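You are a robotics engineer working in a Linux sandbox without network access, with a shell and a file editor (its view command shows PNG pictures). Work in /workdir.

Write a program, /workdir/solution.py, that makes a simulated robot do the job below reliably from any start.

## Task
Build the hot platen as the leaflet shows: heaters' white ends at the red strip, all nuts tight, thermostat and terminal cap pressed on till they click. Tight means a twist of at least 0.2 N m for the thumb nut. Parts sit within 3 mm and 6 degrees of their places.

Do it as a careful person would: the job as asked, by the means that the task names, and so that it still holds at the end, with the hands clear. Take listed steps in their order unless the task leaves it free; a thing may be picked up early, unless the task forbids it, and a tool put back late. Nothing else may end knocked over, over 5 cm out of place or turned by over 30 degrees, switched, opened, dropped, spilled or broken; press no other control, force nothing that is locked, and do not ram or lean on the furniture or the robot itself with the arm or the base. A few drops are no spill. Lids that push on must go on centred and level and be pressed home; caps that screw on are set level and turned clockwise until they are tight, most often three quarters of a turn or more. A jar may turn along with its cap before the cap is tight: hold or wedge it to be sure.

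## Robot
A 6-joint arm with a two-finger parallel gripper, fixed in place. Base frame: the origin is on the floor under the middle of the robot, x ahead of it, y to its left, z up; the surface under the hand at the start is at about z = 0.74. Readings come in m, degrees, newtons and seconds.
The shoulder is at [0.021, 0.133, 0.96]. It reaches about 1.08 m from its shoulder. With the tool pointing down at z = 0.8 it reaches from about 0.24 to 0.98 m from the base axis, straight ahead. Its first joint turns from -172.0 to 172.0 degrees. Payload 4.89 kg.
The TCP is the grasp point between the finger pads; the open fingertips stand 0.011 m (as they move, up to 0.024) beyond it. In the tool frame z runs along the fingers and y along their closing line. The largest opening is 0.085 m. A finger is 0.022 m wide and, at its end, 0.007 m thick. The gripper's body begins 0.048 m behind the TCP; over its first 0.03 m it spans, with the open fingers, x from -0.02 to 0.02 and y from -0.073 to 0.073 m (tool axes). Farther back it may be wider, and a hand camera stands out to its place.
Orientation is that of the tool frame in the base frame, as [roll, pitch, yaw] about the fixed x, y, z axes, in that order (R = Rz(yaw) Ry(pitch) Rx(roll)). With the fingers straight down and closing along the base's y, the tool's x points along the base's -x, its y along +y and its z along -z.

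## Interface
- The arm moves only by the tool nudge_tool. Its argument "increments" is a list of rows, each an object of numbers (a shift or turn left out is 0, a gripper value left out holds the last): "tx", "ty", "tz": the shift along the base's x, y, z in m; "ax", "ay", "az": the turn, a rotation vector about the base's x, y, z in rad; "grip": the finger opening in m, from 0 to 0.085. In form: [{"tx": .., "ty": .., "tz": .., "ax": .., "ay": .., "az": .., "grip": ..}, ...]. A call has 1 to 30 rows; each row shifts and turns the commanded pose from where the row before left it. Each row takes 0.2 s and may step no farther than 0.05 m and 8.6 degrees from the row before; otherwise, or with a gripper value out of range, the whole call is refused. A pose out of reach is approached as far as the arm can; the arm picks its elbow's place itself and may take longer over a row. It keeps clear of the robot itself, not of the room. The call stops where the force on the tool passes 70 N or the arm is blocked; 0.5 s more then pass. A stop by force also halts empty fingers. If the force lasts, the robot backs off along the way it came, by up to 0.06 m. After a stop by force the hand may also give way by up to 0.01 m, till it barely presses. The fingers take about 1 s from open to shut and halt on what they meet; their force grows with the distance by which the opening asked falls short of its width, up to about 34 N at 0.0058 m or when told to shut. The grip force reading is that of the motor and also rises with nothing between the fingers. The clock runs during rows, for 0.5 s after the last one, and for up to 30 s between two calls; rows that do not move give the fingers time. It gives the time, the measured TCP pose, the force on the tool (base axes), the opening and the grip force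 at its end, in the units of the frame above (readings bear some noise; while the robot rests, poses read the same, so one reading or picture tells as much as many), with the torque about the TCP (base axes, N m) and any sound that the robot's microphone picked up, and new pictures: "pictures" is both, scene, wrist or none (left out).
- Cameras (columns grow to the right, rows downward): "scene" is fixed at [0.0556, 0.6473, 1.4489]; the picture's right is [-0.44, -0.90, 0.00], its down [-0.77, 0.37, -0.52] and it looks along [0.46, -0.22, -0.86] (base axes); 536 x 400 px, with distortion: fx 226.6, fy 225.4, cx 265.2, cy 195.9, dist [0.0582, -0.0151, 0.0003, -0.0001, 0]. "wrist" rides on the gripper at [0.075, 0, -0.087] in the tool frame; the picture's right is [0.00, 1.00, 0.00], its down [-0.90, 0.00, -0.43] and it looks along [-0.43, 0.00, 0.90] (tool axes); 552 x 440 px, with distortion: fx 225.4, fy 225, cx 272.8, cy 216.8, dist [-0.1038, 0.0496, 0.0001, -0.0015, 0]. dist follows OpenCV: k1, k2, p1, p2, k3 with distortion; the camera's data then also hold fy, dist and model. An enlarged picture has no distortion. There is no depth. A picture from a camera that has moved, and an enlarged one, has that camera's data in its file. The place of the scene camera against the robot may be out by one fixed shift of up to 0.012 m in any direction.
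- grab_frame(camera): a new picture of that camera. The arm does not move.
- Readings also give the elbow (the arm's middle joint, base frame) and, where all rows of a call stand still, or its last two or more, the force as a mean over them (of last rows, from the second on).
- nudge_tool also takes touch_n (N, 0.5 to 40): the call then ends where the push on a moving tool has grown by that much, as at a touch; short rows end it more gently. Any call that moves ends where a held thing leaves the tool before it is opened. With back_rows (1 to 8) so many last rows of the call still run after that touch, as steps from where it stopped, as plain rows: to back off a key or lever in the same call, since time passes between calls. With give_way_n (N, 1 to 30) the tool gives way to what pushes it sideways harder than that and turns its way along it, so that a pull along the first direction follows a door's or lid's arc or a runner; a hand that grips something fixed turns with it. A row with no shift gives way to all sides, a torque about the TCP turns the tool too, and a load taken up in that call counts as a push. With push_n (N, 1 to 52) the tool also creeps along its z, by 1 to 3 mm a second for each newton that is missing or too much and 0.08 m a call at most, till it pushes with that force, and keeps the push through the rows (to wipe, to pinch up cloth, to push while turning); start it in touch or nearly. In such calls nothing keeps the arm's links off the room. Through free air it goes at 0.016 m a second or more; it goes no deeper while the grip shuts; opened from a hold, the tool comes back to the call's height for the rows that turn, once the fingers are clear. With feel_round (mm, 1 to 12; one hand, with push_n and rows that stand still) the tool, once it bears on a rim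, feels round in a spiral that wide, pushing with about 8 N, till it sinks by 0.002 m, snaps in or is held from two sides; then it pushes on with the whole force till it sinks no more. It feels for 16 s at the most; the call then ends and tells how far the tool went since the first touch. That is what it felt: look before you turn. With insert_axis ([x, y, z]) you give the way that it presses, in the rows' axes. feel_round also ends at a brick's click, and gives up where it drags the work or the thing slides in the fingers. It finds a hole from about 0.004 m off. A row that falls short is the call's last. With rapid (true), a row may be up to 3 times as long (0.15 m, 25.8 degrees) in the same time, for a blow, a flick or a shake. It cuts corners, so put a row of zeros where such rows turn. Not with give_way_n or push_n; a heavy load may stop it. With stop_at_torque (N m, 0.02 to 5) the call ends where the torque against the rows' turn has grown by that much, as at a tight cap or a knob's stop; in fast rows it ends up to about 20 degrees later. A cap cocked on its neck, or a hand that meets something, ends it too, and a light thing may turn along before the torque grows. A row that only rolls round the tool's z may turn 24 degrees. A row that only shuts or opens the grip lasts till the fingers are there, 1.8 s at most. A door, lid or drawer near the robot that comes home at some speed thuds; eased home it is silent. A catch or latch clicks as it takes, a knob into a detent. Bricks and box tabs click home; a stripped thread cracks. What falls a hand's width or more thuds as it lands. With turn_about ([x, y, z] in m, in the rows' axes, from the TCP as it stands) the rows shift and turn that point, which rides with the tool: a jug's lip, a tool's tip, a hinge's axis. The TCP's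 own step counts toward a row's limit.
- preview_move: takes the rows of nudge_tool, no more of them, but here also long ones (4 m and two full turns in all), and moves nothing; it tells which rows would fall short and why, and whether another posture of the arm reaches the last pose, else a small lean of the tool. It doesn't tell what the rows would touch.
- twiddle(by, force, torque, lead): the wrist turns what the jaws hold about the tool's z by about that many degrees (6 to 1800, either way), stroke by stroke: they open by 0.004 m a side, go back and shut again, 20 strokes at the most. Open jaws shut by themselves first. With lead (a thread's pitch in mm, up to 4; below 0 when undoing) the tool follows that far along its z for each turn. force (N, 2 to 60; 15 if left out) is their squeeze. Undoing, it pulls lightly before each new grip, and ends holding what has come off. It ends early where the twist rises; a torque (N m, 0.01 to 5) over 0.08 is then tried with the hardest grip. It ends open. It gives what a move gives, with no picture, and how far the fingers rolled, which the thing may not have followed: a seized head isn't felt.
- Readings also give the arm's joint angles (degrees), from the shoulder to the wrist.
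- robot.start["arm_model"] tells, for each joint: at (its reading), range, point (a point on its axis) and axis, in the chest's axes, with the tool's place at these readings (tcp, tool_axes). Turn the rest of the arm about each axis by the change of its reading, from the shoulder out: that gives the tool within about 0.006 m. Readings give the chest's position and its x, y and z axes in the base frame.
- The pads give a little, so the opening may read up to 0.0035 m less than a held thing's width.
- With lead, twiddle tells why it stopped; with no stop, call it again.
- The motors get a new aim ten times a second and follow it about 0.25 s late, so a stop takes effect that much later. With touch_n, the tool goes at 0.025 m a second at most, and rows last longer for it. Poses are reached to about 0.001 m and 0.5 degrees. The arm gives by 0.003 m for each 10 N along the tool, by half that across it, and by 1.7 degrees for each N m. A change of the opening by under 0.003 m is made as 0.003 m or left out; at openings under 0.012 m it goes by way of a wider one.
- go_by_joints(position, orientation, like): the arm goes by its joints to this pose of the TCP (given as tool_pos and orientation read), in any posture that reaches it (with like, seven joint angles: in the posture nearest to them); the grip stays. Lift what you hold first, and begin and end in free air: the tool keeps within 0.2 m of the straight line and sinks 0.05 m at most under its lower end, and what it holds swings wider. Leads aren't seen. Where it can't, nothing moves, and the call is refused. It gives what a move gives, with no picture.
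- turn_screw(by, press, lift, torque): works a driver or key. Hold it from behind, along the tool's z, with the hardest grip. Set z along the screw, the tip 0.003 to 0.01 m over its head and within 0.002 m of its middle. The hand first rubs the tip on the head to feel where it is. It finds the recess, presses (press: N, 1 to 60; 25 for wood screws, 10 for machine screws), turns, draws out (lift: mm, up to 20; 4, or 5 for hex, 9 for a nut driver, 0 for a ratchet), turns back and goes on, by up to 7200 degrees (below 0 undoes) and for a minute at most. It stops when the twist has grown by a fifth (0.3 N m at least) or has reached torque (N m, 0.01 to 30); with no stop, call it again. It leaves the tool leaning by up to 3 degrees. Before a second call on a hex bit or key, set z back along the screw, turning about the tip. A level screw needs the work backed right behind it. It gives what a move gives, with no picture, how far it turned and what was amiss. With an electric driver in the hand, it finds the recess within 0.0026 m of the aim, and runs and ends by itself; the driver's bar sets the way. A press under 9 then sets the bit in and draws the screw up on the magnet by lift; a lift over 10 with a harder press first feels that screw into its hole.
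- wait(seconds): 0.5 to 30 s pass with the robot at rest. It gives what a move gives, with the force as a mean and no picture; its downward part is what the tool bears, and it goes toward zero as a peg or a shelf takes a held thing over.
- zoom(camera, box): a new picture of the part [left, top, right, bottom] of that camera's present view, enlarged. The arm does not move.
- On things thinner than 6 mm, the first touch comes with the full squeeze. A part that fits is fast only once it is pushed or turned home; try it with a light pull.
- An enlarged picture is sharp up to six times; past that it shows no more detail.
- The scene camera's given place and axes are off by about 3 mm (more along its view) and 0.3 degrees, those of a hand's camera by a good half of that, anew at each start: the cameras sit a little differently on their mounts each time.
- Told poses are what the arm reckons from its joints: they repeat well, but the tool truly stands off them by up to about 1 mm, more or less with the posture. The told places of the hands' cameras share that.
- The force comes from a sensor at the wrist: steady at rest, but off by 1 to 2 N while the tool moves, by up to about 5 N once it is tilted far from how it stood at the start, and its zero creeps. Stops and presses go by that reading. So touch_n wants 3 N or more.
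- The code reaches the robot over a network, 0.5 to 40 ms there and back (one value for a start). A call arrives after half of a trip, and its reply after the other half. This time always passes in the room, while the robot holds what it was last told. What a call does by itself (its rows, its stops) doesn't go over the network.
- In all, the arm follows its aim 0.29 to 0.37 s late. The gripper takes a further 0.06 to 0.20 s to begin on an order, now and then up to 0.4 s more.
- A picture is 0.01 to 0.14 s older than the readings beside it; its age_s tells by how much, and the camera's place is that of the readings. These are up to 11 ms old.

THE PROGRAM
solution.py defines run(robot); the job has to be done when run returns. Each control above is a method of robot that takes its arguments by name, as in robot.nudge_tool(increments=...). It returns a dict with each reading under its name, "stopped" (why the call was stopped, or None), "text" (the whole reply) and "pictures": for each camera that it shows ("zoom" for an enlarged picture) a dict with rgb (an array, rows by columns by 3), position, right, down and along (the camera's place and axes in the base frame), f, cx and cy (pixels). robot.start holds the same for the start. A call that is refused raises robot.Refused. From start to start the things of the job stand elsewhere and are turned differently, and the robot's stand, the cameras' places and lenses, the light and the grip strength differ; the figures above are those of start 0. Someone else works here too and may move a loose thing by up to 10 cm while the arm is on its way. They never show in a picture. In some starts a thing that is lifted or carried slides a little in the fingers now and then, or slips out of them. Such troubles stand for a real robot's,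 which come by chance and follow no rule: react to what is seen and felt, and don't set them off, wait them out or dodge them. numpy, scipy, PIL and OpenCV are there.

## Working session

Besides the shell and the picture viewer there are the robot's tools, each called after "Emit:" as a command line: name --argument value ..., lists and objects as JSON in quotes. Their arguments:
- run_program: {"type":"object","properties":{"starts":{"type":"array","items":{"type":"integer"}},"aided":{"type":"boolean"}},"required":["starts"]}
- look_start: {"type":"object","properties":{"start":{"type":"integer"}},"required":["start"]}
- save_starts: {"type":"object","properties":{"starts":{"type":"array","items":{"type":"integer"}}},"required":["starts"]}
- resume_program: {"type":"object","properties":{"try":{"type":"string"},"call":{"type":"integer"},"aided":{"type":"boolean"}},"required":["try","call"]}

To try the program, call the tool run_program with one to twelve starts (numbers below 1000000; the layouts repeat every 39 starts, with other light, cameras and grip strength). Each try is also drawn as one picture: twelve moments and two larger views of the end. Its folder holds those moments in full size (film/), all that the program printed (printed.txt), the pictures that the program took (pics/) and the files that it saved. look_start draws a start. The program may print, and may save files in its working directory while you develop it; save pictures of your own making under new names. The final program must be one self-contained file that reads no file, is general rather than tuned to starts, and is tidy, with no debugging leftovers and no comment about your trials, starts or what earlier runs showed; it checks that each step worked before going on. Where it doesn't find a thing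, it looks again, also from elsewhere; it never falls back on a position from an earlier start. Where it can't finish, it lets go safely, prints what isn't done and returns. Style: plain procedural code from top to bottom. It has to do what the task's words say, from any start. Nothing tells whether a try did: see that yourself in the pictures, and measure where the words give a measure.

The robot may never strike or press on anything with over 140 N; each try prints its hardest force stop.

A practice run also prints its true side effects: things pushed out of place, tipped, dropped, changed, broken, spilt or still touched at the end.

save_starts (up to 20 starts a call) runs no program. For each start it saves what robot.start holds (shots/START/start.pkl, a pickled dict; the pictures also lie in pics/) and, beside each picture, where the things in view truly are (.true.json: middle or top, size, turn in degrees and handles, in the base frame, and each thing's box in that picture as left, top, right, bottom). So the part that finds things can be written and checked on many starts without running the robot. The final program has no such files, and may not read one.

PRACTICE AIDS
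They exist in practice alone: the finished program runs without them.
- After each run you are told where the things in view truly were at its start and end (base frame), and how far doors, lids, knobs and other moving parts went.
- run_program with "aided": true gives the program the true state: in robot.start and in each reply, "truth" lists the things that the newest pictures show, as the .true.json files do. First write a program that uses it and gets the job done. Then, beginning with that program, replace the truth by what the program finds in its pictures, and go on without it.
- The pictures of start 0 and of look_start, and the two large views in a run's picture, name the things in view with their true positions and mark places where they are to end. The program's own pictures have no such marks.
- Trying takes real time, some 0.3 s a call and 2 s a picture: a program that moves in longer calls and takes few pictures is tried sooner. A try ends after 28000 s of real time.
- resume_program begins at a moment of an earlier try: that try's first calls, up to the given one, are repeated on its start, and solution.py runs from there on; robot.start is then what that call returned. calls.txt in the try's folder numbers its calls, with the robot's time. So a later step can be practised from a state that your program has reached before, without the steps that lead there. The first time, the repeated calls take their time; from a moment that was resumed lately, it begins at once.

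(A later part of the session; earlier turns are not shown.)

```bash
cd /workdir; cat src/g_*.py src/h_*.py
```

```text
# ---------------------------------------------------------------- looking for the base and the parts

def table_bearings(picture):
    """The bearings between which the fixed camera sees the blue table within reach."""
    view = make_view(picture)
    colours = log_colours(cv2.GaussianBlur(view["image"], (0, 0), 1.5))
    spots = on_level(view, np.stack(np.meshgrid(*map(np.arange, colours.shape[1::-1])), -1), TABLE) - STATE["shoulder"]
    radius = np.hypot(spots[..., 0], spots[..., 1])
    blue = colours[..., 1] - colours[..., 0]
    table = ndimage.binary_opening((radius > 0.5) & (radius < 1.1) & (blue > np.median(blue) + 0.15))
    if not table.any():
        return bearing_of(STATE["tool"][:3, 3]) + np.array([-50, 50])
    labels = ndimage.label(table)[0]
    sizes = np.bincount(labels.ravel(), table.ravel())
    tint = np.median(colours[labels == np.argmax(sizes)], axis=0)[:2]
    table &= (sizes[labels] > 0.15 * sizes.max()) & (np.linalg.norm(colours[..., :2] - tint, axis=2) < 0.07)
    return np.percentile(heading(spots[table].T), [1, 99])


def stand_over(point, height=0.31, aside=0, across=None):
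    """Puts the camera that high over a point, short of the leaflet, and aside (across that heading, if given)."""
    bearing = bearing_of(point)
    yaw = bearing + (90 if last_joint(STATE["tool"]) < 0 else -90)
    to_platen = STATE["base"][:3, 3] - point if aside and not free_seats("cover") else UP
    if 0.08 < np.linalg.norm(to_platen) < 0.135 and towards(yaw) @ to_platen < -0.02:
        yaw += 180
    way = towards(yaw if across is None else across + 90)
    way *= -np.sign(way @ (towards(yaw) + towards(bearing)))
    eye = STATE["shoulder"] + min(radius_of(point), 0.78) * towards(bearing) + aside * way
    eye[2] = TABLE + height
    tip = np.clip(np.degrees(np.arctan2(radius_of(point) - radius_of(eye), height)) - 25, 0, 35)
    turn = spin("zyz", [-bearing, -tip, bearing]) @ tool_turn(yaw, -10)
    travel(pose(eye - turn @ STATE["mount"][:3, 3], turn), grip=None if len(STATE["load"]) else 0.085)


def overview(point):
    stand_over(point)
    return look(carry(pose(point, spin("z", bearing_of(point))), cuboid((-190, 190), (-160, 160), (0,))), 0)


def survey(radii, spare):
    """Takes pictures of the whole table, along arcs of these radii that end spare degrees beyond its ends."""
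    low, high = STATE["bearings"] + [-spare, spare]
    bearings = np.linspace(low, high, int((high - low) / 14) + 2)
    points, views = [], []
    for radius in radii:
        if abs(bearing_of(STATE["tool"][:3, 3]) - bearings[0]) > abs(high - low) / 2:
            bearings = bearings[::-1]
        for bearing in bearings:
            points.append(STATE["shoulder"] * [1, 1, 0] + radius * towards(bearing) + TABLE * UP)
            views.append(overview(points[-1]))
    STATE.setdefault("table_tint", np.median([bluest_colour(view)[:2] for view in views], axis=0))
    STATE["survey"] = [top_view(view, point, 0.26) for view, point in zip(views, points)]


def on_base(seat):
    return pose(np.array(seat[:3]) * MM, spin("z", seat[3]))


def seat_pose(seat):
    return STATE["base"] @ on_base(seat)


def free_seats(kind):
    return [seat for seat in SEATS[kind] if (kind, seat) not in STATE["placed"]]


def over_platen(points, margin=0.01):
    local = np.abs(carry(inverse(STATE["base"]), points)) - margin
    return (local[..., 0] < 0.085) & (local[..., 1] < 0.075)


def patch_point(top, spot, kind):
    """Follows the ray to a patch in a top view till it meets the platen or the table."""
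    view = top["view"]
    pixel = project(view, spot)
    lift = max(patch_middle(kind)[2], 0.012)
    if kind != "base":
        ground = ground_round(spot)
        for height in np.arange(0.1, 0, -0.002):
            point = on_level(view, pixel, TABLE + height + (lift if kind == "cover" else 0.008))
            if heights_at(ground, point[None])[0, 0] >= height:
                return point
    return on_level(view, pixel, TABLE + lift)


def built_in(kind, top, spot):
    """Whether a patch belongs to the base or to a part that is already in its seat."""
    if kind == "base":
        return False
    own = [carry(seat_pose(seat), patch_middle(other)) for other, seat in STATE["placed"] if other == kind]
    if kind == "nut":
        own.append(carry(STATE["base"], np.array((*TERMINAL, 77)) * MM))
    view = top["view"]
    return any(apart(on_level(view, project(view, spot), point[2]), point) < 0.01 for point in own)


def in_a_seat(kind, place):
    """Whether a measured pose is that of a part which has been placed already."""
    offsets = [inverse(seat_pose(seat)) @ place for other, seat in STATE["placed"] if other == kind]
    return any(np.all(np.abs(offset[:3, 3]) < [0.03 if kind in LONG else 0.005, 0.004, 0.005])
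               and (kind in ROUND or abs(offset[1, 0]) < 0.05) for offset in offsets)


def buried(kind, place):
    """Whether a pose would have a small part inside or under what has been built."""
    middle = carry(place, patch_middle(kind))
    return kind in ROUND and np.min(heights_at(ground_round(middle), middle + ring(7, 0))[:, 0]) > middle[2] - TABLE


def sightings(tops, kind):
    """The loose parts of a kind in these top views, the likeliest first: (middle, heading)."""
    marks = [(*patch, top) for top in tops for patch in patches(top, kind)]
    found = []
    for strength, spot, angle, top in sorted(marks, key=lambda mark: -mark[0])[:24]:
        middle = patch_point(top, spot, kind)
        if among(middle, STATE["rejected"] + [other for _, other, _ in found]) or built_in(kind, top, spot):
            continue
        if bare_share(top, spot, kind) > 0.2 or (kind != "base" and over_platen(middle, 0.08)):
            place, score = identify([top["view"]], kind, middle, angle)
            if score + 0.3 * strength > 0.56 and not buried(kind, place):
                found.append((score + 0.3 * strength, middle, angle))
    return [sighting[1:] for sighting in sorted(found, key=lambda sighting: -sighting[0])]


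def crossing(rays):
    """The point nearest to some lines, each given by two points."""
    across = [np.eye(3) - np.outer(unit(b - a), unit(b - a)) for a, b in rays]
    return np.linalg.solve(sum(across), sum(m @ a for m, (a, _) in zip(across, rays)))


def laid_flat(kind, place):
    """Takes the small errors out of the measured pose of a thing that rests on the table."""
    if kind == "heater" or abs(lowest(kind, place)) > 5 * MM:
        return place
    if tilt_of(place) < (8 if kind in ROUND else 3):
        return pose([*place[:2, 3], TABLE], spin("z", heading(place[:3, 0])))
    return shifted(place, -lowest(kind, place) * UP) if kind in ROUND else place


def turned_by_its_bore(place):
    """Looks along a lying cap to tell which of its ends is open. Returns its pose."""
    stand_over(place[:3, 3], 0.2, 0.13, heading(place[:3, 2]) + 90)
    view = look(carry(place, points_of("cap")), 0.01)
    ways = [fit([view], SHAPES["cap"], way, (2, 2, 2, 5, 5, 0))[0]
            for way in (place, place @ pose([0, 0, 0.018], spin("x", 180)))]
    return max(ways, key=lambda way: open_end([view], way))


def inspect(kind, point):
    """Looks for a part at and round a point, and measures it from two sides. Returns its pose and the top views."""
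    def glance(centre):
        top = top_view(overview(centre), centre)
        return top, sorted(sightings([top], kind), key=lambda sighting: apart(sighting[0], centre))

    wide, seen = glance(point)
    if seen and apart(seen[0][0], point) > 0.04:
        point = seen[0][0]
        nearer, again = glance(point)
        shows = again and apart(again[0][0], point) < 0.04
        wide, seen = (nearer, again) if shows else (top_view(wide["view"], point), seen)
    STATE["leads"] += [middle for middle, _ in seen[1:] if not among(middle, STATE["leads"])]
    for middle, angle in seen[:2]:
        stand_over(middle, 0.225, 0.08, angle if kind in LONG else None)
        ends = [middle + side * PATCHES[kind][3][0] * MM * towards(angle) for side in (-1, 1)]
        close = top_view(look(ends, {"base": 0.14, "cover": 0.11}.get(kind, 0.035)), point)
        eyes = [camera_pose(top["view"])[:3, 3] for top in (wide, close)]
        guesses = [crossing([(eyes[0], middle), (eyes[1], spot)]) for _, spot, _ in patches(close, kind)]
        guesses = sorted((g for g in guesses if np.linalg.norm(g - middle) < (0.03 if kind in ROUND else 0.06)),
                         key=lambda g: np.linalg.norm(g - middle))
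        views = [wide["view"], close["view"]]
        place, score = max((identify(views, kind, guess, angle) for guess in guesses[:1] + [middle]),
                           key=lambda result: result[1])
        place, score = fit_ends(views, kind, place, score)
        borne_out = fit(views[1:], SHAPES[kind], place, np.zeros(6), (0.7,))[1] > 0.35
        loose = not in_a_seat(kind, place) and not buried(kind, place)
        if score > 0.52 and borne_out and loose and marks_score(views, kind, place) > -0.2:
            if kind == "cap" and LYING[0] < tilt_of(place) < LYING[1]:
                place = turned_by_its_bore(place)
            return laid_flat(kind, place), [wide, close]
        STATE["rejected"].append(middle)
    return None


def list_leads(kind):
    """Starts afresh with the places where the last survey shows parts of a kind."""
    STATE["rejected"] = []
    STATE["leads"] = [middle for middle, _ in sightings(STATE["survey"], kind)]


def search(kind):
    """Finds a loose part: where it was last seen, else on the platen, else by looking over the table again."""
    for radii, spare in (((0.6, 0.92), -3), ((0.48, 0.75, 1.0), 10), (None, None)):
        if kind != "base":
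            STATE["leads"].append(STATE["base"][:3, 3])
        for _ in range(12):
            found = STATE["leads"] and inspect(kind, STATE["leads"].pop(0))
            if found:
                return found
        if radii:
            survey(radii, spare)
            list_leads(kind)
    return None


def calibrate():
    """Looks at the base from four sides, and fits its pose together with the camera's mount."""
    middle = carry(STATE["base"], [0, 0, 0.03])
    views = []
    for yaw, lean in ((90, 0), (0, -20), (0, 20), (-90, 0))[::1 if last_joint(STATE["tool"]) < 0 else -1]:
        turn = tool_turn(bearing_of(middle) + yaw, lean)
        sight = turn @ STATE["mount"][:3, :3] @ spin("x", 10)[:, 2]
        travel(pose(middle - 0.25 * sight - turn @ STATE["mount"][:3, 3], turn))
        views.append(look(carry(STATE["base"], points_of("base")), 0.008))
    reaches = (7, 5, 3, 2, 1, 0.7, 0.5)
    STATE["base"], score = fit(views, SHAPES["base"], STATE["base"], (5, 5, 1.5, 0, 0, 3), reaches, calibrate=True)
    return score > 0.45


def find_base():
    for _ in range(3):
        STATE["mount_error"] = np.zeros(6)
        list_leads("base")
        found = search("base")
        if not found:
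            return False
        STATE["base"] = pose([*found[0][:2, 3], TABLE], spin("z", heading(found[0][:3, 0])))
        if calibrate():
            return True
    return False


def platen_shapes():
    """The outlines by which the platen shows as it is now."""
    marks = ("thermostat", "sensor") if free_seats("cover") else ("cover",)
    shapes = [dict(s, points=carry(on_base(seat), s["points"]))
              for kind, seat in STATE["placed"] if kind in marks for s in SHAPES[kind]]
    return shapes + SHAPES["base"] * len(free_seats("cover"))


def fit_platen(view, guess):
    """Fits the platen from a guess that may be a little or some way off. Returns its pose and the score."""
    solids = [carry(guess @ on_base(seat), points_of(kind))
              for kind, seat in STATE["placed"] if kind in ("bar", "block", "spacer", "nut")]
    view = hide_behind(view, solids + [carry(view["tool"], STATE["load"])] * (len(STATE["load"]) > 0))
    best = guess, 0.0
    for freedom, reaches in (((1, 1, 0, 0, 0, 0.5), (1.5, 1)), ((4, 4, 0, 0, 0, 2), (4, 2.5, 1.5)),
                             ((10, 10, 0, 0, 0, 6), (14, 10, 6, 4, 2, 1))):
        if best[1] < 0.75:
            result = fit([view], platen_shapes(), guess, freedom, reaches + (0.7, 0.5))
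            best = max(best, result, key=lambda fitted: fitted[1])
    return best


def track_base():
    """Measures the platen afresh from where the hand is, since it slides easily. Tells whether it was there."""
    view = look(carry(STATE["base"], np.vstack([s["points"] for s in platen_shapes()])), 0.004)
    place, score = fit_platen(view, STATE["base"])
    if score > 0.45:
        STATE["base"] = place
    return score > 0.45


def recover_base():
    """Finds the platen again wherever it has been moved, by the big part that lies on top or by its red strip."""
    big = [(kind, seat) for kind, seat in STATE["placed"] if kind in ("bar", "block", "cover")]
    kind, last = ([("base", (0, 0, 0, 0))] + big)[-1]
    before = STATE["base"]
    stand_over(before[:3, 3])
    view = look(before[:3, 3], 0.25)
    level = last[2] * MM + patch_middle(kind)[2]
    guesses = [before]
    for _, spot, angle in patches(top_view(view, before[:3, 3], 0.26, level), kind):
        place = identify([view], kind, spot, angle)[0]
        for seat, turn in product(SEATS.get(kind, [last]), (0, 180)):
            guess = place @ pose(turn=spin("z", turn)) @ inverse(on_base(seat))
            if angle_between(guess[:3, 0], before[:3, 0]) < 70:
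                guesses.append(pose([*guess[:2, 3], before[2, 3]], spin("z", heading(guess[:3, 0]))))
    place, score = max((fit_platen(view, guess) for guess in guesses), key=lambda result: result[1])
    if score > 0.45:
        STATE["base"] = place
    return score > 0.45


# ---------------------------------------------------------------- choosing where and how to grip and to let go

def clutter(tops, kind, place):
    """Heights for all but the part itself that these top views show: flat things, small things, and big ones."""
    wide = tops[0]
    taken = wide["seen"] & ~over_platen(wide["spots"])
    for top in tops:
        taken &= ~(top["bare"] | covered_by(top, carry(place, points_of(kind))))
    taken = ndimage.binary_opening(taken, np.ones((2, 2)))
    depth = ndimage.distance_transform_edt(taken | ~wide["seen"]) * CELL
    big = (depth > 0.07) & taken
    flat = np.max([likeness(wide["tint"], tint, 0.2) for tint in (WOOD, COPPER, PALE_GREEN)], axis=0) > 0.5
    heights = np.where(flat, 0.011, 0.02) * taken
    if big.any():
        heights = np.maximum(heights, 2 * depth * taken * (ndimage.distance_transform_edt(~big) * CELL < 0.08))
    return heights


def ground_round(point, loose=None):
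    """Height maps round a point, a cell to the mm: the platen, loose things, and both with a margin."""
    corner = point[:2] - 0.2
    firm = np.zeros((400, 400), np.float32)
    solids = [carry(STATE["base"], solid) for solid in BASE_SOLIDS]
    solids += [carry(seat_pose(seat), s["points"] * (1, 0.5 if kind == "heater" else 1, 1))
               for kind, seat in STATE["placed"] for s in SHAPES[kind]]
    for solid in sorted(solids, key=lambda points: points[:, 2].max()):
        cells = cv2.convexHull(np.int32((solid[:, :2] - corner) / MM + 0.5))
        cv2.fillConvexPoly(firm, cells, solid[:, 2].max() - TABLE)
    loose = np.zeros_like(firm) if loose is None else cv2.resize(np.float32(loose), (400, 400), interpolation=0)
    near = cv2.dilate(np.maximum(firm, loose), cv2.getStructuringElement(cv2.MORPH_ELLIPSE, (11, 11)))
    return {"corner": corner, "layers": np.pad(np.stack([firm, loose, near], -1), ((1, 1), (1, 1), (0, 0)))}


def heights_at(ground, points):
    cells = np.clip(np.int32((points[:, :2] - ground["corner"]) / MM + 1.5), 0, 401)
    return ground["layers"][cells[:, 1], cells[:, 0]]


def hand_points(opening):
    """Points all over the hand, its camera and the wrist, in the tool frame."""
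    pieces = hand_pieces(opening) + [cuboid((45, 98), (-30, 30), (-120, -80))]
    shares = np.arange(4)[:, None] / 6
    points = [(piece[:, None, None] * shares + piece[None, :, None] * (1 - shares)).reshape(-1, 3) for piece in pieces]
    points += [ring(54 if z > -120 else 46, z) for z in range(-78, -250, -11)]
    return np.unique(np.round(np.vstack(points), 4), axis=0)


def crowding(tool, hand, ground):
    """What it costs to have the hand there: endless if it meets the table or the platen."""
    points = carry(tool, hand)
    depths = heights_at(ground, points) - (points[:, 2:] - TABLE)
    if depths[:, 0].max() > MM:
        return np.inf
    return np.sum(np.clip(depths[:, 1:] / 0.004, 0, 1) * [1, 0.05])


def lean_of(tool):
    return angle_between(tool[:3, 2], -UP)


def grasps(kind, place):
    """The tool poses that grip a part where it lies, each with a cost for leaning, being off its middle or shallow."""
    if kind in LONG or LYING[0] < tilt_of(place) < LYING[1]:
        yaws = heading(place[:3, 0 if kind in LONG else 2]) + np.array([0, 180])
    else:
        yaws = range(0, 360, 15)
    rolls = (0, -4, 4, -8, 8) if kind in LONG else (0,)
    offsets = (8, 16, 24, 32, 42, 52, 58) if kind in LONG else (2, 4, 6)
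    reach = finger_reach(width_of(kind))
    tips = cuboid((-11, 11), np.array([-1, 1]) * (GRIPS[kind][0] / 2 + 11), (5,))
    band = carry(place, cuboid((0,), (0,), GRIPS[kind][1] + np.arange(-4, 5)))
    floor = TABLE + 0.0017 + max(lowest(kind, place), 0) * (kind in ROUND)
    found = []
    for yaw, lean, roll in product(yaws, (0, -5, 5, -10, 10, -20, 20, -30, 30, -45, 45, -55, -62), rolls):
        turn = tool_turn(yaw, lean) @ spin("x", roll)
        askew = 0.6 * abs(roll) if kind in LONG else 30 * abs(turn[:, 1] @ place[:3, 2])
        for offset in (0, *offsets, *np.negative(offsets)):
            points = band + offset * MM * (place[:3, 0] if kind in LONG else towards(yaw))
            spot = np.r_[points[4, :2], max(points[4, 2], floor - np.min(tips @ turn[2]))]
            tool = pose(spot - turn[:, 2] * (reach - 0.005), turn)
            pinched = carry(inverse(tool), points if kind in LONG else band)
            missed = np.sum((np.abs(pinched[:, 0]) > 0.0105) | (pinched[:, 2] > reach))
            if missed < 6 or kind in LONG:
                found.append((0.08 * abs(lean) + askew + 6 * abs(offset) / offsets[-1] + 1.5 * missed, tool))
    return sorted(found, key=lambda grasp: grasp[0])


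def as_gripped(kind, held):
    """A part's pose in the tool frame once the pads have centred it and turned it square to them."""
    position = held[:3, 3] * [1, 0, 1]
    if kind == "cover":
        return pose(position, held[:3, :3])
    axis = unit(held[:3, 0 if kind in LONG else 2] * [1, 0, 1])
    side = np.array([0, -np.sign(axis[0]) or 1, 0])
    if kind in LONG:
        return pose(position, np.stack([axis, side, np.cross(axis, side)], 1))
    return pose(position, np.stack([np.cross(side, axis), side, axis], 1))


def plan_release(kind, held, start, targets, ground, limit=np.inf):
    """The best of the tool poses that put a held part at one of the targets: (cost, target's number, pose)."""
    count = 24 if kind in ROUND else 2 if kind in ("bar", "block") else 1
    turns = spin("z", np.arange(count)[:, None] * 360 / count)
    best = limit, None, None
    for number, target in enumerate(targets):
        leans = np.degrees(np.arccos(np.clip(-(turns @ held[2, :3]) @ target[2, :3], -1, 1)))
        costs = 0.5 * number + 0.35 * tilt_of(target) + 0.1 * leans
        for choice in np.flatnonzero((leans < 65) & (costs < best[0])):
            tool = target @ pose(turn=turns[choice]) @ inverse(held)
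            if costs[choice] < best[0] and within_reach(tool):
                cost = costs[choice] + abs(last_joint(tool)) / 150 + abs(last_joint(tool) - last_joint(start)) / 200
                cost += 15 * apart(carry(tool, STATE["mount"][:3, 3]), np.mean(targets, axis=0)[:3, 3])
                if cost < best[0]:
                    best = min(best, (cost + crowding(tool, STATE["hands"][kind], ground), number, tool),
                               key=lambda plan: plan[0])
    return best


def overlap(kind, tool, other):
    """How nearly the fingertips come down on the same spots in two grasps, from 0 to 1."""
    tips = [(0, side * (width_of(kind) / 2 + 0.006), 0.022) for side in (-1, 1)]
    return max(0, 1 - min(apart(a, b) for a, b in product(carry(tool, tips), carry(other, tips))) / 0.028)


def plan_grasp(kind, place, ground, targets, target_ground):
    """The best way to bring a part to one of the targets: (cost, pose to grip at, target's number, pose to let go)."""
    best = np.inf, None, None, None
    for cost, tool in grasps(kind, place):
        if cost >= best[0]:
            break
        cost += sum(20 * overlap(kind, tool, other) for other in STATE["failed"])
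        if cost < best[0] and within_reach(tool):
            cost += abs(last_joint(tool)) / 100 + crowding(tool, STATE["hands"][kind], ground)
            if cost < best[0]:
                held = as_gripped(kind, inverse(tool) @ place)
                more, number, goal = plan_release(kind, held, tool, targets, target_ground, best[0] - cost)
                if goal is not None:
                    best = cost + more, tool, number, goal
    return best


def aligned(kind, held, target, tool):
    """The tool pose that puts a held part at a target, with the part turned about as it is at the given one."""
    turn = heading((inverse(target) @ tool @ held)[:3, 0])
    return target @ pose(turn=spin("z", turn if kind in ROUND else 180 * round(turn / 180))) @ inverse(held)


def resting_places(kind, place):
    """Looks for bare table near a part, well within reach. Returns poses just over it, and the ground there."""
    point = place[:3, 3]
    stand_over(point)
    view = look(point, 0.5)
    top = top_view(view, point, 0.36)
    angle = heading(place[:3, 0]) if kind == "cover" else bearing_of(point) + 90
    size = (90, 80) if kind == "cover" else (30, 30) if kind in ROUND else PATCHES[kind][3]
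    free = top["bare"] | covered_by(top, carry(place, points_of(kind)), 4)
    taken = cv2.filter2D(np.float32(~free), -1, stencil(*size, angle, -99, 99 + 25), borderType=cv2.BORDER_REPLICATE)
    radius = np.linalg.norm((top["spots"] - STATE["shoulder"])[..., :2], axis=2)
    cost = 20 * taken + np.linalg.norm(top["spots"] - point, axis=2) + 20 * np.maximum(radius - 0.87, 0)
    cost += 2 * np.maximum(0.25 - np.linalg.norm(top["spots"] - STATE["base"][:3, 3], axis=2), 0)
    spot = top["spots"].reshape(-1, 3)[np.argmin(cost)]
    tilts = (90,) if kind == "sensor" else (0, 90, 180) if kind in ROUND else (0,)
    turns = [spin("yz", [tilt, angle + more]) for tilt in tilts for more in (0, 180)]
    places = [pose(spot - turn @ patch_middle(kind), turn) for turn in turns]
    places = [shifted(rest, (2 * MM - lowest(kind, rest)) * UP) for rest in places]
    return places, ground_round(spot, clutter([top_view(view, spot)], kind, place))


def plan_way(kind, place, ground, targets):
    """Plans a grasp for the seats, or for resting places if the part is toppled or hard to seat as it lies."""
    plan = np.inf, None, None, None
    if kind == "sensor" or tilt_of(place) < STANDING[1]:
        plan = plan_grasp(kind, place, ground, targets, ground_round(STATE["base"][:3, 3]))
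    if plan[0] < 14:
        return plan, []
    rests, rest_ground = resting_places(kind, place)
    detour = plan_grasp(kind, place, ground, rests, rest_ground)
    return (detour, rests) if detour[0] + 8 < plan[0] else (plan, [])


def plan_shove(kind, place, ground, way, length, height):
    """The best stroke of the shut fingers that moves a part along a level way: (cost, first pose, last pose)."""
    middle = carry(place, patch_middle(kind))
    extent = (carry(place, points_of(kind)) - middle) @ way
    ahead = middle + np.outer(extent.max() + np.linspace(0, length, 8), way)
    ahead[:, 2] = TABLE + lowest(kind, place) + 2 * MM
    hand, best = hand_points(0), (np.inf, None, None)
    for swing, lean, side in product((0, -8, 8, -16, 16, 90, -90, 180), (0, -20, -45, -55), (0, -4, 4, -8, 8)):
        turn = tool_turn(heading(way) + swing, lean)
        tips = cuboid((-11, 11), (-7, 7), (24,)) @ turn.T
        spot = middle + (extent.min() - 0.012 - np.max(tips @ way)) * way + side * MM * np.cross(UP, way)
        spot[2] = TABLE + height - tips[:, 2].min()
        stroke = [pose(spot + share * (length + 0.012) * way, turn) for share in np.linspace(0, 1, 5)]
        cost = 0.08 * abs(lean) + 0.4 * abs(side) + 3 * min(crowding(np.eye(4), ahead, ground), 10)
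        if cost < best[0] and within_reach(stroke[0]) and within_reach(stroke[-1]):
            cost += abs(last_joint(stroke[0])) / 100 + sum(crowding(tool, hand, ground) for tool in stroke)
            best = min(best, (cost, stroke[0], stroke[-1]), key=lambda plan: plan[0])
    return best
```

```bash
cd /workdir; cat src/i_*.py
```

```text
# ---------------------------------------------------------------- handling a part

def holding(kind):
    return -4 * MM < STATE["opening"] - width_of(kind) < 2.5 * MM


def let_go(kind):
    set_grip(width_of(kind) + 6 * MM)
    STATE["load"] = np.zeros((0, 3))
    rise(0.045)


def fit_nearby(view, kind, guess, freedom):
    results = [fit([view], SHAPES[kind], guess, freedom, reaches) for reaches in ((1.5, 1, 0.7), (4, 2.5, 1.5, 0.7))]
    return fit_ends([view], kind, *max(results, key=lambda result: result[1]))


def refit(kind, place, slack):
    """Looks at a resting part and fits it again, free to shift by about slack mm and to turn on what it rests on."""
    upward = np.abs(place[2, :3])
    freedom = np.r_[0.4 + slack * np.sqrt(np.maximum(1 - upward ** 2, 0)), 0.4 + slack * upward]
    view = look(carry(place, points_of(kind)), 0.012)
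    return fit_nearby(view, kind, place, freedom)


def take(kind, place, tool):
    """Grips a part and lifts it. Returns its pose in the tool frame, or None."""
    tried_here = among(tool[:3, 3], [other[:3, 3] for other in STATE["failed"]])
    STATE["failed"].append(tool)
    if travel(drawn_in(shifted(tool, 0.035 * UP)), grip=width_of(kind) + 7 * MM):
        return None
    now, score = refit(kind, place, 3)
    if score > 0.3:
        tool, place = now @ inverse(place) @ tool, now
    elif not tried_here:
        return None
    move(drawn_in(shifted(tool, 0.022 * UP)), tool, step=0.005, touch_n=7)
    if np.linalg.norm(difference(tool, STATE["tool"])[:3]) < 3 * MM:
        set_grip(0)
        if holding(kind):
            held = as_gripped(kind, inverse(STATE["tool"]) @ place)
            STATE["load"] = carry(held, points_of(kind))
            STATE["failed"].pop()
            rise(0.03)
            return held
        if tried_here and STATE["opening"] < 3 * MM:
            STATE["rejected"].append(carry(place, patch_middle(kind)))
    let_go(kind)
    return None


def measure_held(kind, held):
    """Fits a part where it is in the fingers, since it may have slid down or turned between the pads."""
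    view = look(carry(STATE["tool"] @ held, points_of(kind)), 0.01)
    guess = view["tool"] @ held
    freedom = (1.5, 1, 0.5, 0.7, 0.7, 0 if kind in ROUND else 2)
    place, score = fit([view], SHAPES[kind], guess, freedom, (3, 2, 1, 0.7, 0.5))
    freedom = (4, 4, 4, 5, 5, 8) if kind == "cover" else (1, 1, 4, 1, 2, 1) if kind in ROUND else (4, 1, 4, 1, 7, 1)
    for drop, turn in ((0, 0), (4, 0), (8, 0), (0, -8), (0, 8), (0, -20), (0, 20))[:3 if kind in ROUND else None]:
        pads = view["tool"] @ pose([0, 0, 0.015])
        sway = pads @ pose(turn=spin("y", turn)) @ inverse(pads)
        slid, fitness = fit([view], SHAPES[kind], shifted(sway @ guess, -drop * MM * UP), freedom,
                            (7, 4, 2.5, 1.5, 0.7, 0.5))
        if fitness - 0.12 > score and (slid[2, 3] < guess[2, 3] + MM or kind not in ROUND):
            place, score = slid, fitness - 0.12
        if score > 0.7:
            break
    held = inverse(view["tool"]) @ fit_ends([view], kind, place, score)[0]
    STATE["load"] = carry(held, points_of(kind))
    return held


def set_down(kind, tool):
    """Lowers what the hand holds till it rests, and lets go."""
    travel(drawn_in(shifted(tool, 0.025 * UP)))
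    move(shifted(tool, -3 * MM * UP), step=0.004, touch_n=5)
    let_go(kind)


def aim_at(kind, seat):
    """A seat's pose, corrected by a close look at the stud or terminal that the part goes on to."""
    target = seat_pose(seat)
    if kind not in PEGS:
        return target
    view = look(carry(target, PEGS[kind]["points"]), 0.01)
    place, score = fit([view], [PEGS[kind]], target, (1, 1, 0, 0, 0, 0), (1.5, 1, 0.7, 0.5))
    return place if score > 0.45 else target


def skirt_platen(goal):
    """Carries a small part round the platen's near side to a corner, not over the gaps between the heaters."""
    here, there = (carry(inverse(STATE["base"]), tool[:3, 3]) for tool in (STATE["aim"], goal))
    side = np.sign(there[0]) * 0.115
    corners = [(-side, max(here[1], -0.105)), (-side, -0.105)] * bool(here[0] * side < 0 and here[1] > -0.09)
    corners += [(side, -0.105)] * bool(abs(here[0] - side) > 0.02 and (corners or here[1] < -0.075))
    stops = [pose(carry(STATE["base"], (x, y, 0.125)), goal[:3, :3]) for x, y in corners + [(side, there[1])]]
    return travel(stops[0]) or move(*map(drawn_in, stops))


def line_up(kind, held, seat, goal):
    """Brings a held part just over its seat. Returns the part's pose in the hand and the tool's goal, or None."""
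    over = (ENTRIES[kind][0] + 28) * MM * UP
    for _ in range(4):
        if goal is None or travel(shifted(goal, over)) or not holding(kind):
            break
        held = measure_held(kind, held)
        if kind == "cover" or track_base():
            better = aligned(kind, held, aim_at(kind, seat), goal)
            if alike(goal, better, 0.008, 5):
                near = shifted(better, over - 0.024 * UP)
                move(near, step=0.012)
                settle(near, carry(held, cuboid((-72, 72) if kind in ("bar", "block", "cover") else (0,), (0,), (0,))))
                return held, better
        elif not recover_base():
            break
        goal = plan_release(kind, held, goal, [seat_pose(seat)], ground_round(STATE["base"][:3, 3]))[2]
    return held, None


def lower(kind, goal):
    """Lowers a part from just over its seat, feeling for the way where it catches. Tells whether it found it."""
    def above():
        return STATE["tool"][2, 3] - goal[2, 3]

    entry, found = np.array(ENTRIES[kind]) * MM
    move(shifted(STATE["aim"], -min(8 * MM, entry) * UP), step=0.0015, touch_n=4)
    for newtons, radius in ((5, 1.5), (5, 3), (8, 1.5), (16, 0)):
        move(shifted(STATE["aim"], -(above() + MM) * UP), step=0.003, touch_n=5)
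        caught = above()
        if caught > 2 * MM and holding(kind):
            push(newtons)
        if above() > max(found, caught - MM) and holding(kind) and radius and kind != "heater":
            push(8, feel_round=radius)
        if above() < found or not holding(kind) or kind == "heater":
            break
    return above() < found and holding(kind)


def press_home(*forces):
    """Pushes harder and harder till there is a click."""
    for newtons in forces:
        push(newtons)
        if STATE["clicked"]:
            return


def put(kind, held, seat, goal):
    """Puts a held part in a seat and lets go. Returns None, or the part's pose in the hand if it is still there."""
    for _ in range(3):
        held, goal = line_up(kind, held, seat, goal)
        if goal is None:
            break
        STATE["clicked"] = False
        if lower(kind, goal) or (kind in CLICKING and STATE["clicked"]):
            if kind in CLICKING:
                press_home(20, 32)
            let_go(kind)
            return None
        rise(0.02)
    return held


def lay_flat(kind, place, ground):
    """Grips a slab that stands on its edge by its faces, tips it and lets it topple. Tells whether it got hold."""
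    middle, thickness = carry(place, patch_middle(kind)), 2 * patch_middle(kind)[2]
    hand, plans = hand_points(thickness + 5 * MM), []
    for turn, lean, roll in product((0, 180), (0, -20, -45), (47, -47)):
        tool = pose(middle + (width_of(kind) / 2 - 0.001) * UP, tool_turn(heading(place[:3, 0]) + turn, lean))
        tool = shifted(tool, -0.019 * tool[:3, 2])
        tipped = pose(middle) @ twist(np.r_[0, 0, 0, np.radians(roll) * place[:3, 0]]) @ pose(-middle) @ tool
        sunk = lowest(kind, place) - lowest(kind, tipped @ inverse(tool) @ place)
        tipped = shifted(tipped, (sunk + 1.5 * MM) * UP)
        if within_reach(tool) and within_reach(tipped):
            plans.append((0.08 * abs(lean) + crowding(tool, hand, ground) + crowding(tipped, hand, ground), tool, tipped))
    cost, tool, tipped = min(plans, key=lambda plan: plan[0], default=(np.inf, None, None))
    if cost > 50 or travel(drawn_in(shifted(tool, 0.03 * UP)), grip=thickness + 12 * MM):
        return False
    if not move(tool, step=0.005, touch_n=7):
        set_grip(0)
    gripped = abs(STATE["opening"] - thickness) < 4 * MM
    if gripped:
        move(shifted(tool, 0.01 * UP), shifted(tipped, 0.01 * UP), step=0.006)
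        move(tipped, step=0.003, touch_n=4)
    set_grip(thickness + 5 * MM)
    move(STATE["aim"] @ pose([0, 0, -0.025]), step=0.005)
    rise(0.04)
    return gripped


def pick_out(kind, place, ground):
    """Pinches the top of a part that lies between the heaters, and sets it on the plate's bare end."""
    middle = carry(inverse(STATE["base"]) @ place, patch_middle(kind))
    spot = carry(STATE["base"], [*middle[:2], 0.028 + finger_reach(width_of(kind))])
    tools = [pose(spot + aside * MM * towards(yaw), tool_turn(yaw))
             for yaw in heading(STATE["base"][:3, 0]) + np.array([0, 180, 90, -90]) for aside in (0, -4, 4, -7, 7)]
    tools = [tool for tool in tools if within_reach(tool) and crowding(tool, STATE["hands"][kind], ground) < np.inf]
    if not tools or travel(shifted(tools[0], 0.006 * UP), grip=width_of(kind) + 6 * MM):
        return False
    move(shifted(tools[0], -0.004 * UP), step=0.001, touch_n=4)
    set_grip(0)
    gripped = STATE["opening"] > 6 * MM
    if gripped:
        way = STATE["base"][:3, :2] @ ([np.sign(middle[0]) * 0.072, 0] - middle[:2])
        start = STATE["aim"]
        lifted = shifted(start, 0.016 * UP)
        move(lifted, shifted(lifted, way), shifted(start, way), step=0.005, touch_n=6)
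    let_go(kind)
    return gripped


def shove(kind, place, ground):
    """Moves a part that can't be gripped where it is: draws it in if it is far, else slides it out."""
    middle = carry(place, patch_middle(kind))
    along = towards(heading(place[:3, 0]))
    across = np.cross(UP, along)
    low = lowest(kind, place)
    if radius_of(middle) > 0.9:
        inward = -towards(bearing_of(middle))
        strokes = [(np.sign(across @ inward) * across if kind in LONG else inward, 0.06, low + 0.003)]
    else:
        ways = [along, -along] if kind in LONG else [STATE["base"][:3, :3] @ towards(45 * k) for k in range(8)]
        ways.sort(key=lambda way: way @ (STATE["base"][:3, 3] - middle))
        strokes = [(way, length, low + 0.004) for length in (0.06 if kind in LONG else 0.034, 0.02) for way in ways]
    plans = [plan_shove(kind, place, ground, *stroke) for stroke in strokes]
    _, first, last = plans[np.argmin([plan[0] + 25 * number / len(plans) for number, plan in enumerate(plans)])]
    STATE["failed"].clear()
    if first is None or travel(drawn_in(shifted(first, 0.035 * UP)), grip=0):
        STATE["rejected"].append(middle)
        return
    if not move(first, step=0.005, touch_n=7):
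        move(last, step=0.005, touch_n=8)
        STATE["leads"][0] = middle + difference(first, STATE["tool"])[:3]
        move(changed(STATE["aim"], 0.1 * difference(last, first)))
    rise(0.04)


# ---------------------------------------------------------------- finishing and checking a part in its seat

def offset_in_seat(kind, seat, above=0.0):
    """Looks at a seat. Returns where the part is in the seat's frame, or None if no part shows there."""
    target = seat_pose(seat)
    guess = shifted(target, above * UP)
    for again in (False, True):
        if again:
            stand_over(target[:3, 3], 0.23, 0.04)
            track_base()
        view = look(carry(guess, points_of(kind)), 0.012)
        freedom = (3, 1, 1, 0, 1, 1) if kind == "heater" else (0.7, 0.7, 3, 1.5, 1.5, 0.7)
        place, score = fit_nearby(view, kind, guess, freedom)
        if score > 0.3 and marks_score([view], kind, place) > -0.18:
            return inverse(target) @ place
    return None


def upright_over(kind, seat, offset, height):
    """A tool pose with the fingertips that high over the foot of a round part in its seat."""
    spot = carry(seat_pose(seat) @ offset, [0, 0, height]) + finger_reach(width_of(kind)) * UP
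    tools = [with_last_joint(spot, -UP, joint) for joint in range(-90, 91, 15)]
    ground = ground_round(spot)
    return min(tools, key=lambda tool: crowding(tool, STATE["hands"][kind], ground)
               + abs(last_joint(tool) - last_joint(STATE["tool"])) / 200)


def press_on_top(kind, seat, offset):
    tool = upright_over(kind, seat, offset, points_of(kind)[:, 2].max())
    travel(shifted(tool, 0.02 * UP), grip=0)
    move(shifted(tool, 0.005 * UP), step=0.01)
    move(shifted(tool, -0.004 * UP), step=0.002, touch_n=5)
    press_home(25, 38, 52)
    rise(0.045)
    set_grip(width_of(kind) + 6 * MM)


def tighten(seat, offset):
    """Turns a nut down its stud. Tells whether the twist rose to the torque."""
    tool = upright_over("nut", seat, offset, 0.005)
    travel(shifted(tool, 0.02 * UP), grip=width_of("nut") + 8 * MM)
    settle(shifted(tool, 0.02 * UP), np.zeros((1, 3)))
    move(shifted(STATE["aim"], -0.02 * UP), step=0.004, touch_n=7)
    stopped = "" if STATE["tool"][2, 3] - tool[2, 3] < 4 * MM else "blocked"
    for _ in range(3):
        stopped = stopped or call("twiddle", by=1800, force=20, torque=NUT_TORQUE, lead=1.0)
    rise(0.045)
    return "rose to the torque" in stopped


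def make_fast(kind, seat):
    """Presses or tightens a part that has been put in its seat, and checks how it sits. Tells whether it is done."""
    fast = kind != "nut" and (kind not in CLICKING or STATE["clicked"])
    for turn in range(5):
        if kind != "cover":
            track_base()
        offset = offset_in_seat(kind, seat, 0.0 if fast else 0.003)
        if offset is None or np.abs(offset[:2, 3]).max() > (5 if kind == "cover" else 2.6) * MM or tilt_of(offset) > 5:
            return False
        if offset[2, 3] < 2 * MM and (fast or kind in CLICKING and turn):
            return True
        if kind == "nut" and offset[2, 3] < 0.009:
            fast = tighten(seat, offset)
        elif kind in CLICKING and turn < 2:
            press_on_top(kind, seat, offset)
            fast = STATE["clicked"]
        else:
            return False
    return False


def finish(kind, seat):
    """Books a part as placed if it can be made fast in that seat."""
    STATE["placed"].append((kind, seat))
    done = make_fast(kind, seat)
    if not done:
        STATE["placed"].pop()
    return done


# ---------------------------------------------------------------- the job

def add_part(kind, place, tops):
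    """Brings a loose part to a seat, or at least a step nearer. Tells whether it filled a seat."""
    seats = free_seats(kind)
    targets = [seat_pose(seat) for seat in seats]
    STATE["clicked"] = False
    for seat, target in zip(seats, targets):
        right_way = kind not in ("heater", "cover") or angle_between(place[:3, 0], target[:3, 0]) < 10
        low = abs(place[2, 3] - target[2, 3]) < (0.009 if kind in ("nut", *CLICKING) else 0.003)
        if apart(place[:3, 3], target[:3, 3]) < 0.005 and low and right_way and finish(kind, seat):
            return True
    STATE["leads"].insert(0, carry(place, patch_middle(kind)))
    ground = ground_round(tops[0]["middle"], clutter(tops, kind, place))
    if kind in ("bar", "block") and tilt_of(place) > LYING[0]:
        if not lay_flat(kind, place, ground):
            shove(kind, place, ground)
        return False

    (cost, tool, number, goal), rests = plan_way(kind, place, ground, targets)
    failures = len(STATE["failed"])
    crowded = np.inf if tool is None else crowding(tool, STATE["hands"][kind], ground)
    if crowded > (10 if failures else 45) or failures > 2:
        among_heaters = kind in ROUND and over_platen(place[:3, 3], -0.035) and lowest(kind, place) < 0.024
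        if not (among_heaters and pick_out(kind, place, ground)):
            shove(kind, place, ground)
        return False
    held = take(kind, place, tool)
    if held is None:
        return False

    if holding(kind) and rests:
        place = rests[number]
        held = measure_held(kind, held)
        STATE["leads"][0] = carry(place, patch_middle(kind))
        return set_down(kind, aligned(kind, held, place, goal))
    if holding(kind) and kind == "spacer" and not over_platen(place[:3, 3]):
        skirt_platen(goal)
    if holding(kind):
        held = put(kind, held, seats[number], goal)
        if held is None:
            STATE["leads"][0] = targets[number][:3, 3]
            return finish(kind, seats[number])
    if STATE["opening"] > 3 * MM:
        STATE["failed"].append(tool)
        return set_down(kind, place @ inverse(held))
    STATE["leads"][0] = STATE["tool"][:3, 3] * [1, 1, 0] + TABLE * UP
    return let_go(kind)


def recheck():
    """After a mishap, strikes off the parts that lie loose in their seats and are no longer there."""
    for kind, seat in list(STATE["placed"]):
        exposed = {"heater": len(free_seats("bar")) == 2, "sensor": bool(free_seats("cover"))}.get(kind)
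        if exposed and not make_fast(kind, seat):
            STATE["placed"].remove((kind, seat))


def assemble():
    """Works through the leaflet's steps, and stops at the first that can't be done."""
    kind, setbacks = None, 0
    for _ in range(80):
        due = [other for other in SEATS if free_seats(other)]
        if due and kind != due[0]:
            kind = due[0]
            list_leads(kind)
        found = due and setbacks < 14 and search(kind)
        if not found:
            return
        if add_part(kind, *found):
            if setbacks:
                recover_base()
                recheck()
            STATE["failed"].clear()
            STATE["leads"] = [lead for lead in STATE["leads"] if not over_platen(lead)]
            setbacks = 0
        else:
            setbacks += 1
            recover_base()


def run(robot):
    start = robot.start
    STATE.clear()
    STATE.update(robot=robot, lens=start["pictures"]["wrist"], mount_error=np.zeros(6), load=np.zeros((0, 3)),
                 shoulder=np.add(start["chest position"], start["arm_model"]["point"][0]), clicked=False,
                 hands={kind: hand_points(width_of(kind) + 6 * MM) for kind in SEATS}, placed=[], failed=[])
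    take_in(start)
    STATE.update(aim=STATE["tool"], mount=inverse(STATE["tool"]) @ told_pose(STATE["lens"]),
                 bearings=table_bearings(start["pictures"]["scene"]))
    try:
        rise(TABLE + 0.21 - STATE["aim"][2, 3])
        survey((0.6, 0.92), -8)
        if find_base():
            assemble()
    except robot.Refused as refusal:
        print(f"The robot refused a call: {refusal}")
    if len(STATE["load"]):
        move(shifted(STATE["aim"], (TABLE - STATE["aim"][2, 3]) * UP), step=0.004, touch_n=5)
        set_grip(STATE["opening"] + 6 * MM)
    rise(max(TABLE + 0.21 - STATE["aim"][2, 3], 0))
    missing = [f"{kind} ({len(free_seats(kind))})" for kind in SEATS if free_seats(kind)]
    print("Not done: " + ", ".join(missing) if missing else "The platen is built.")
```

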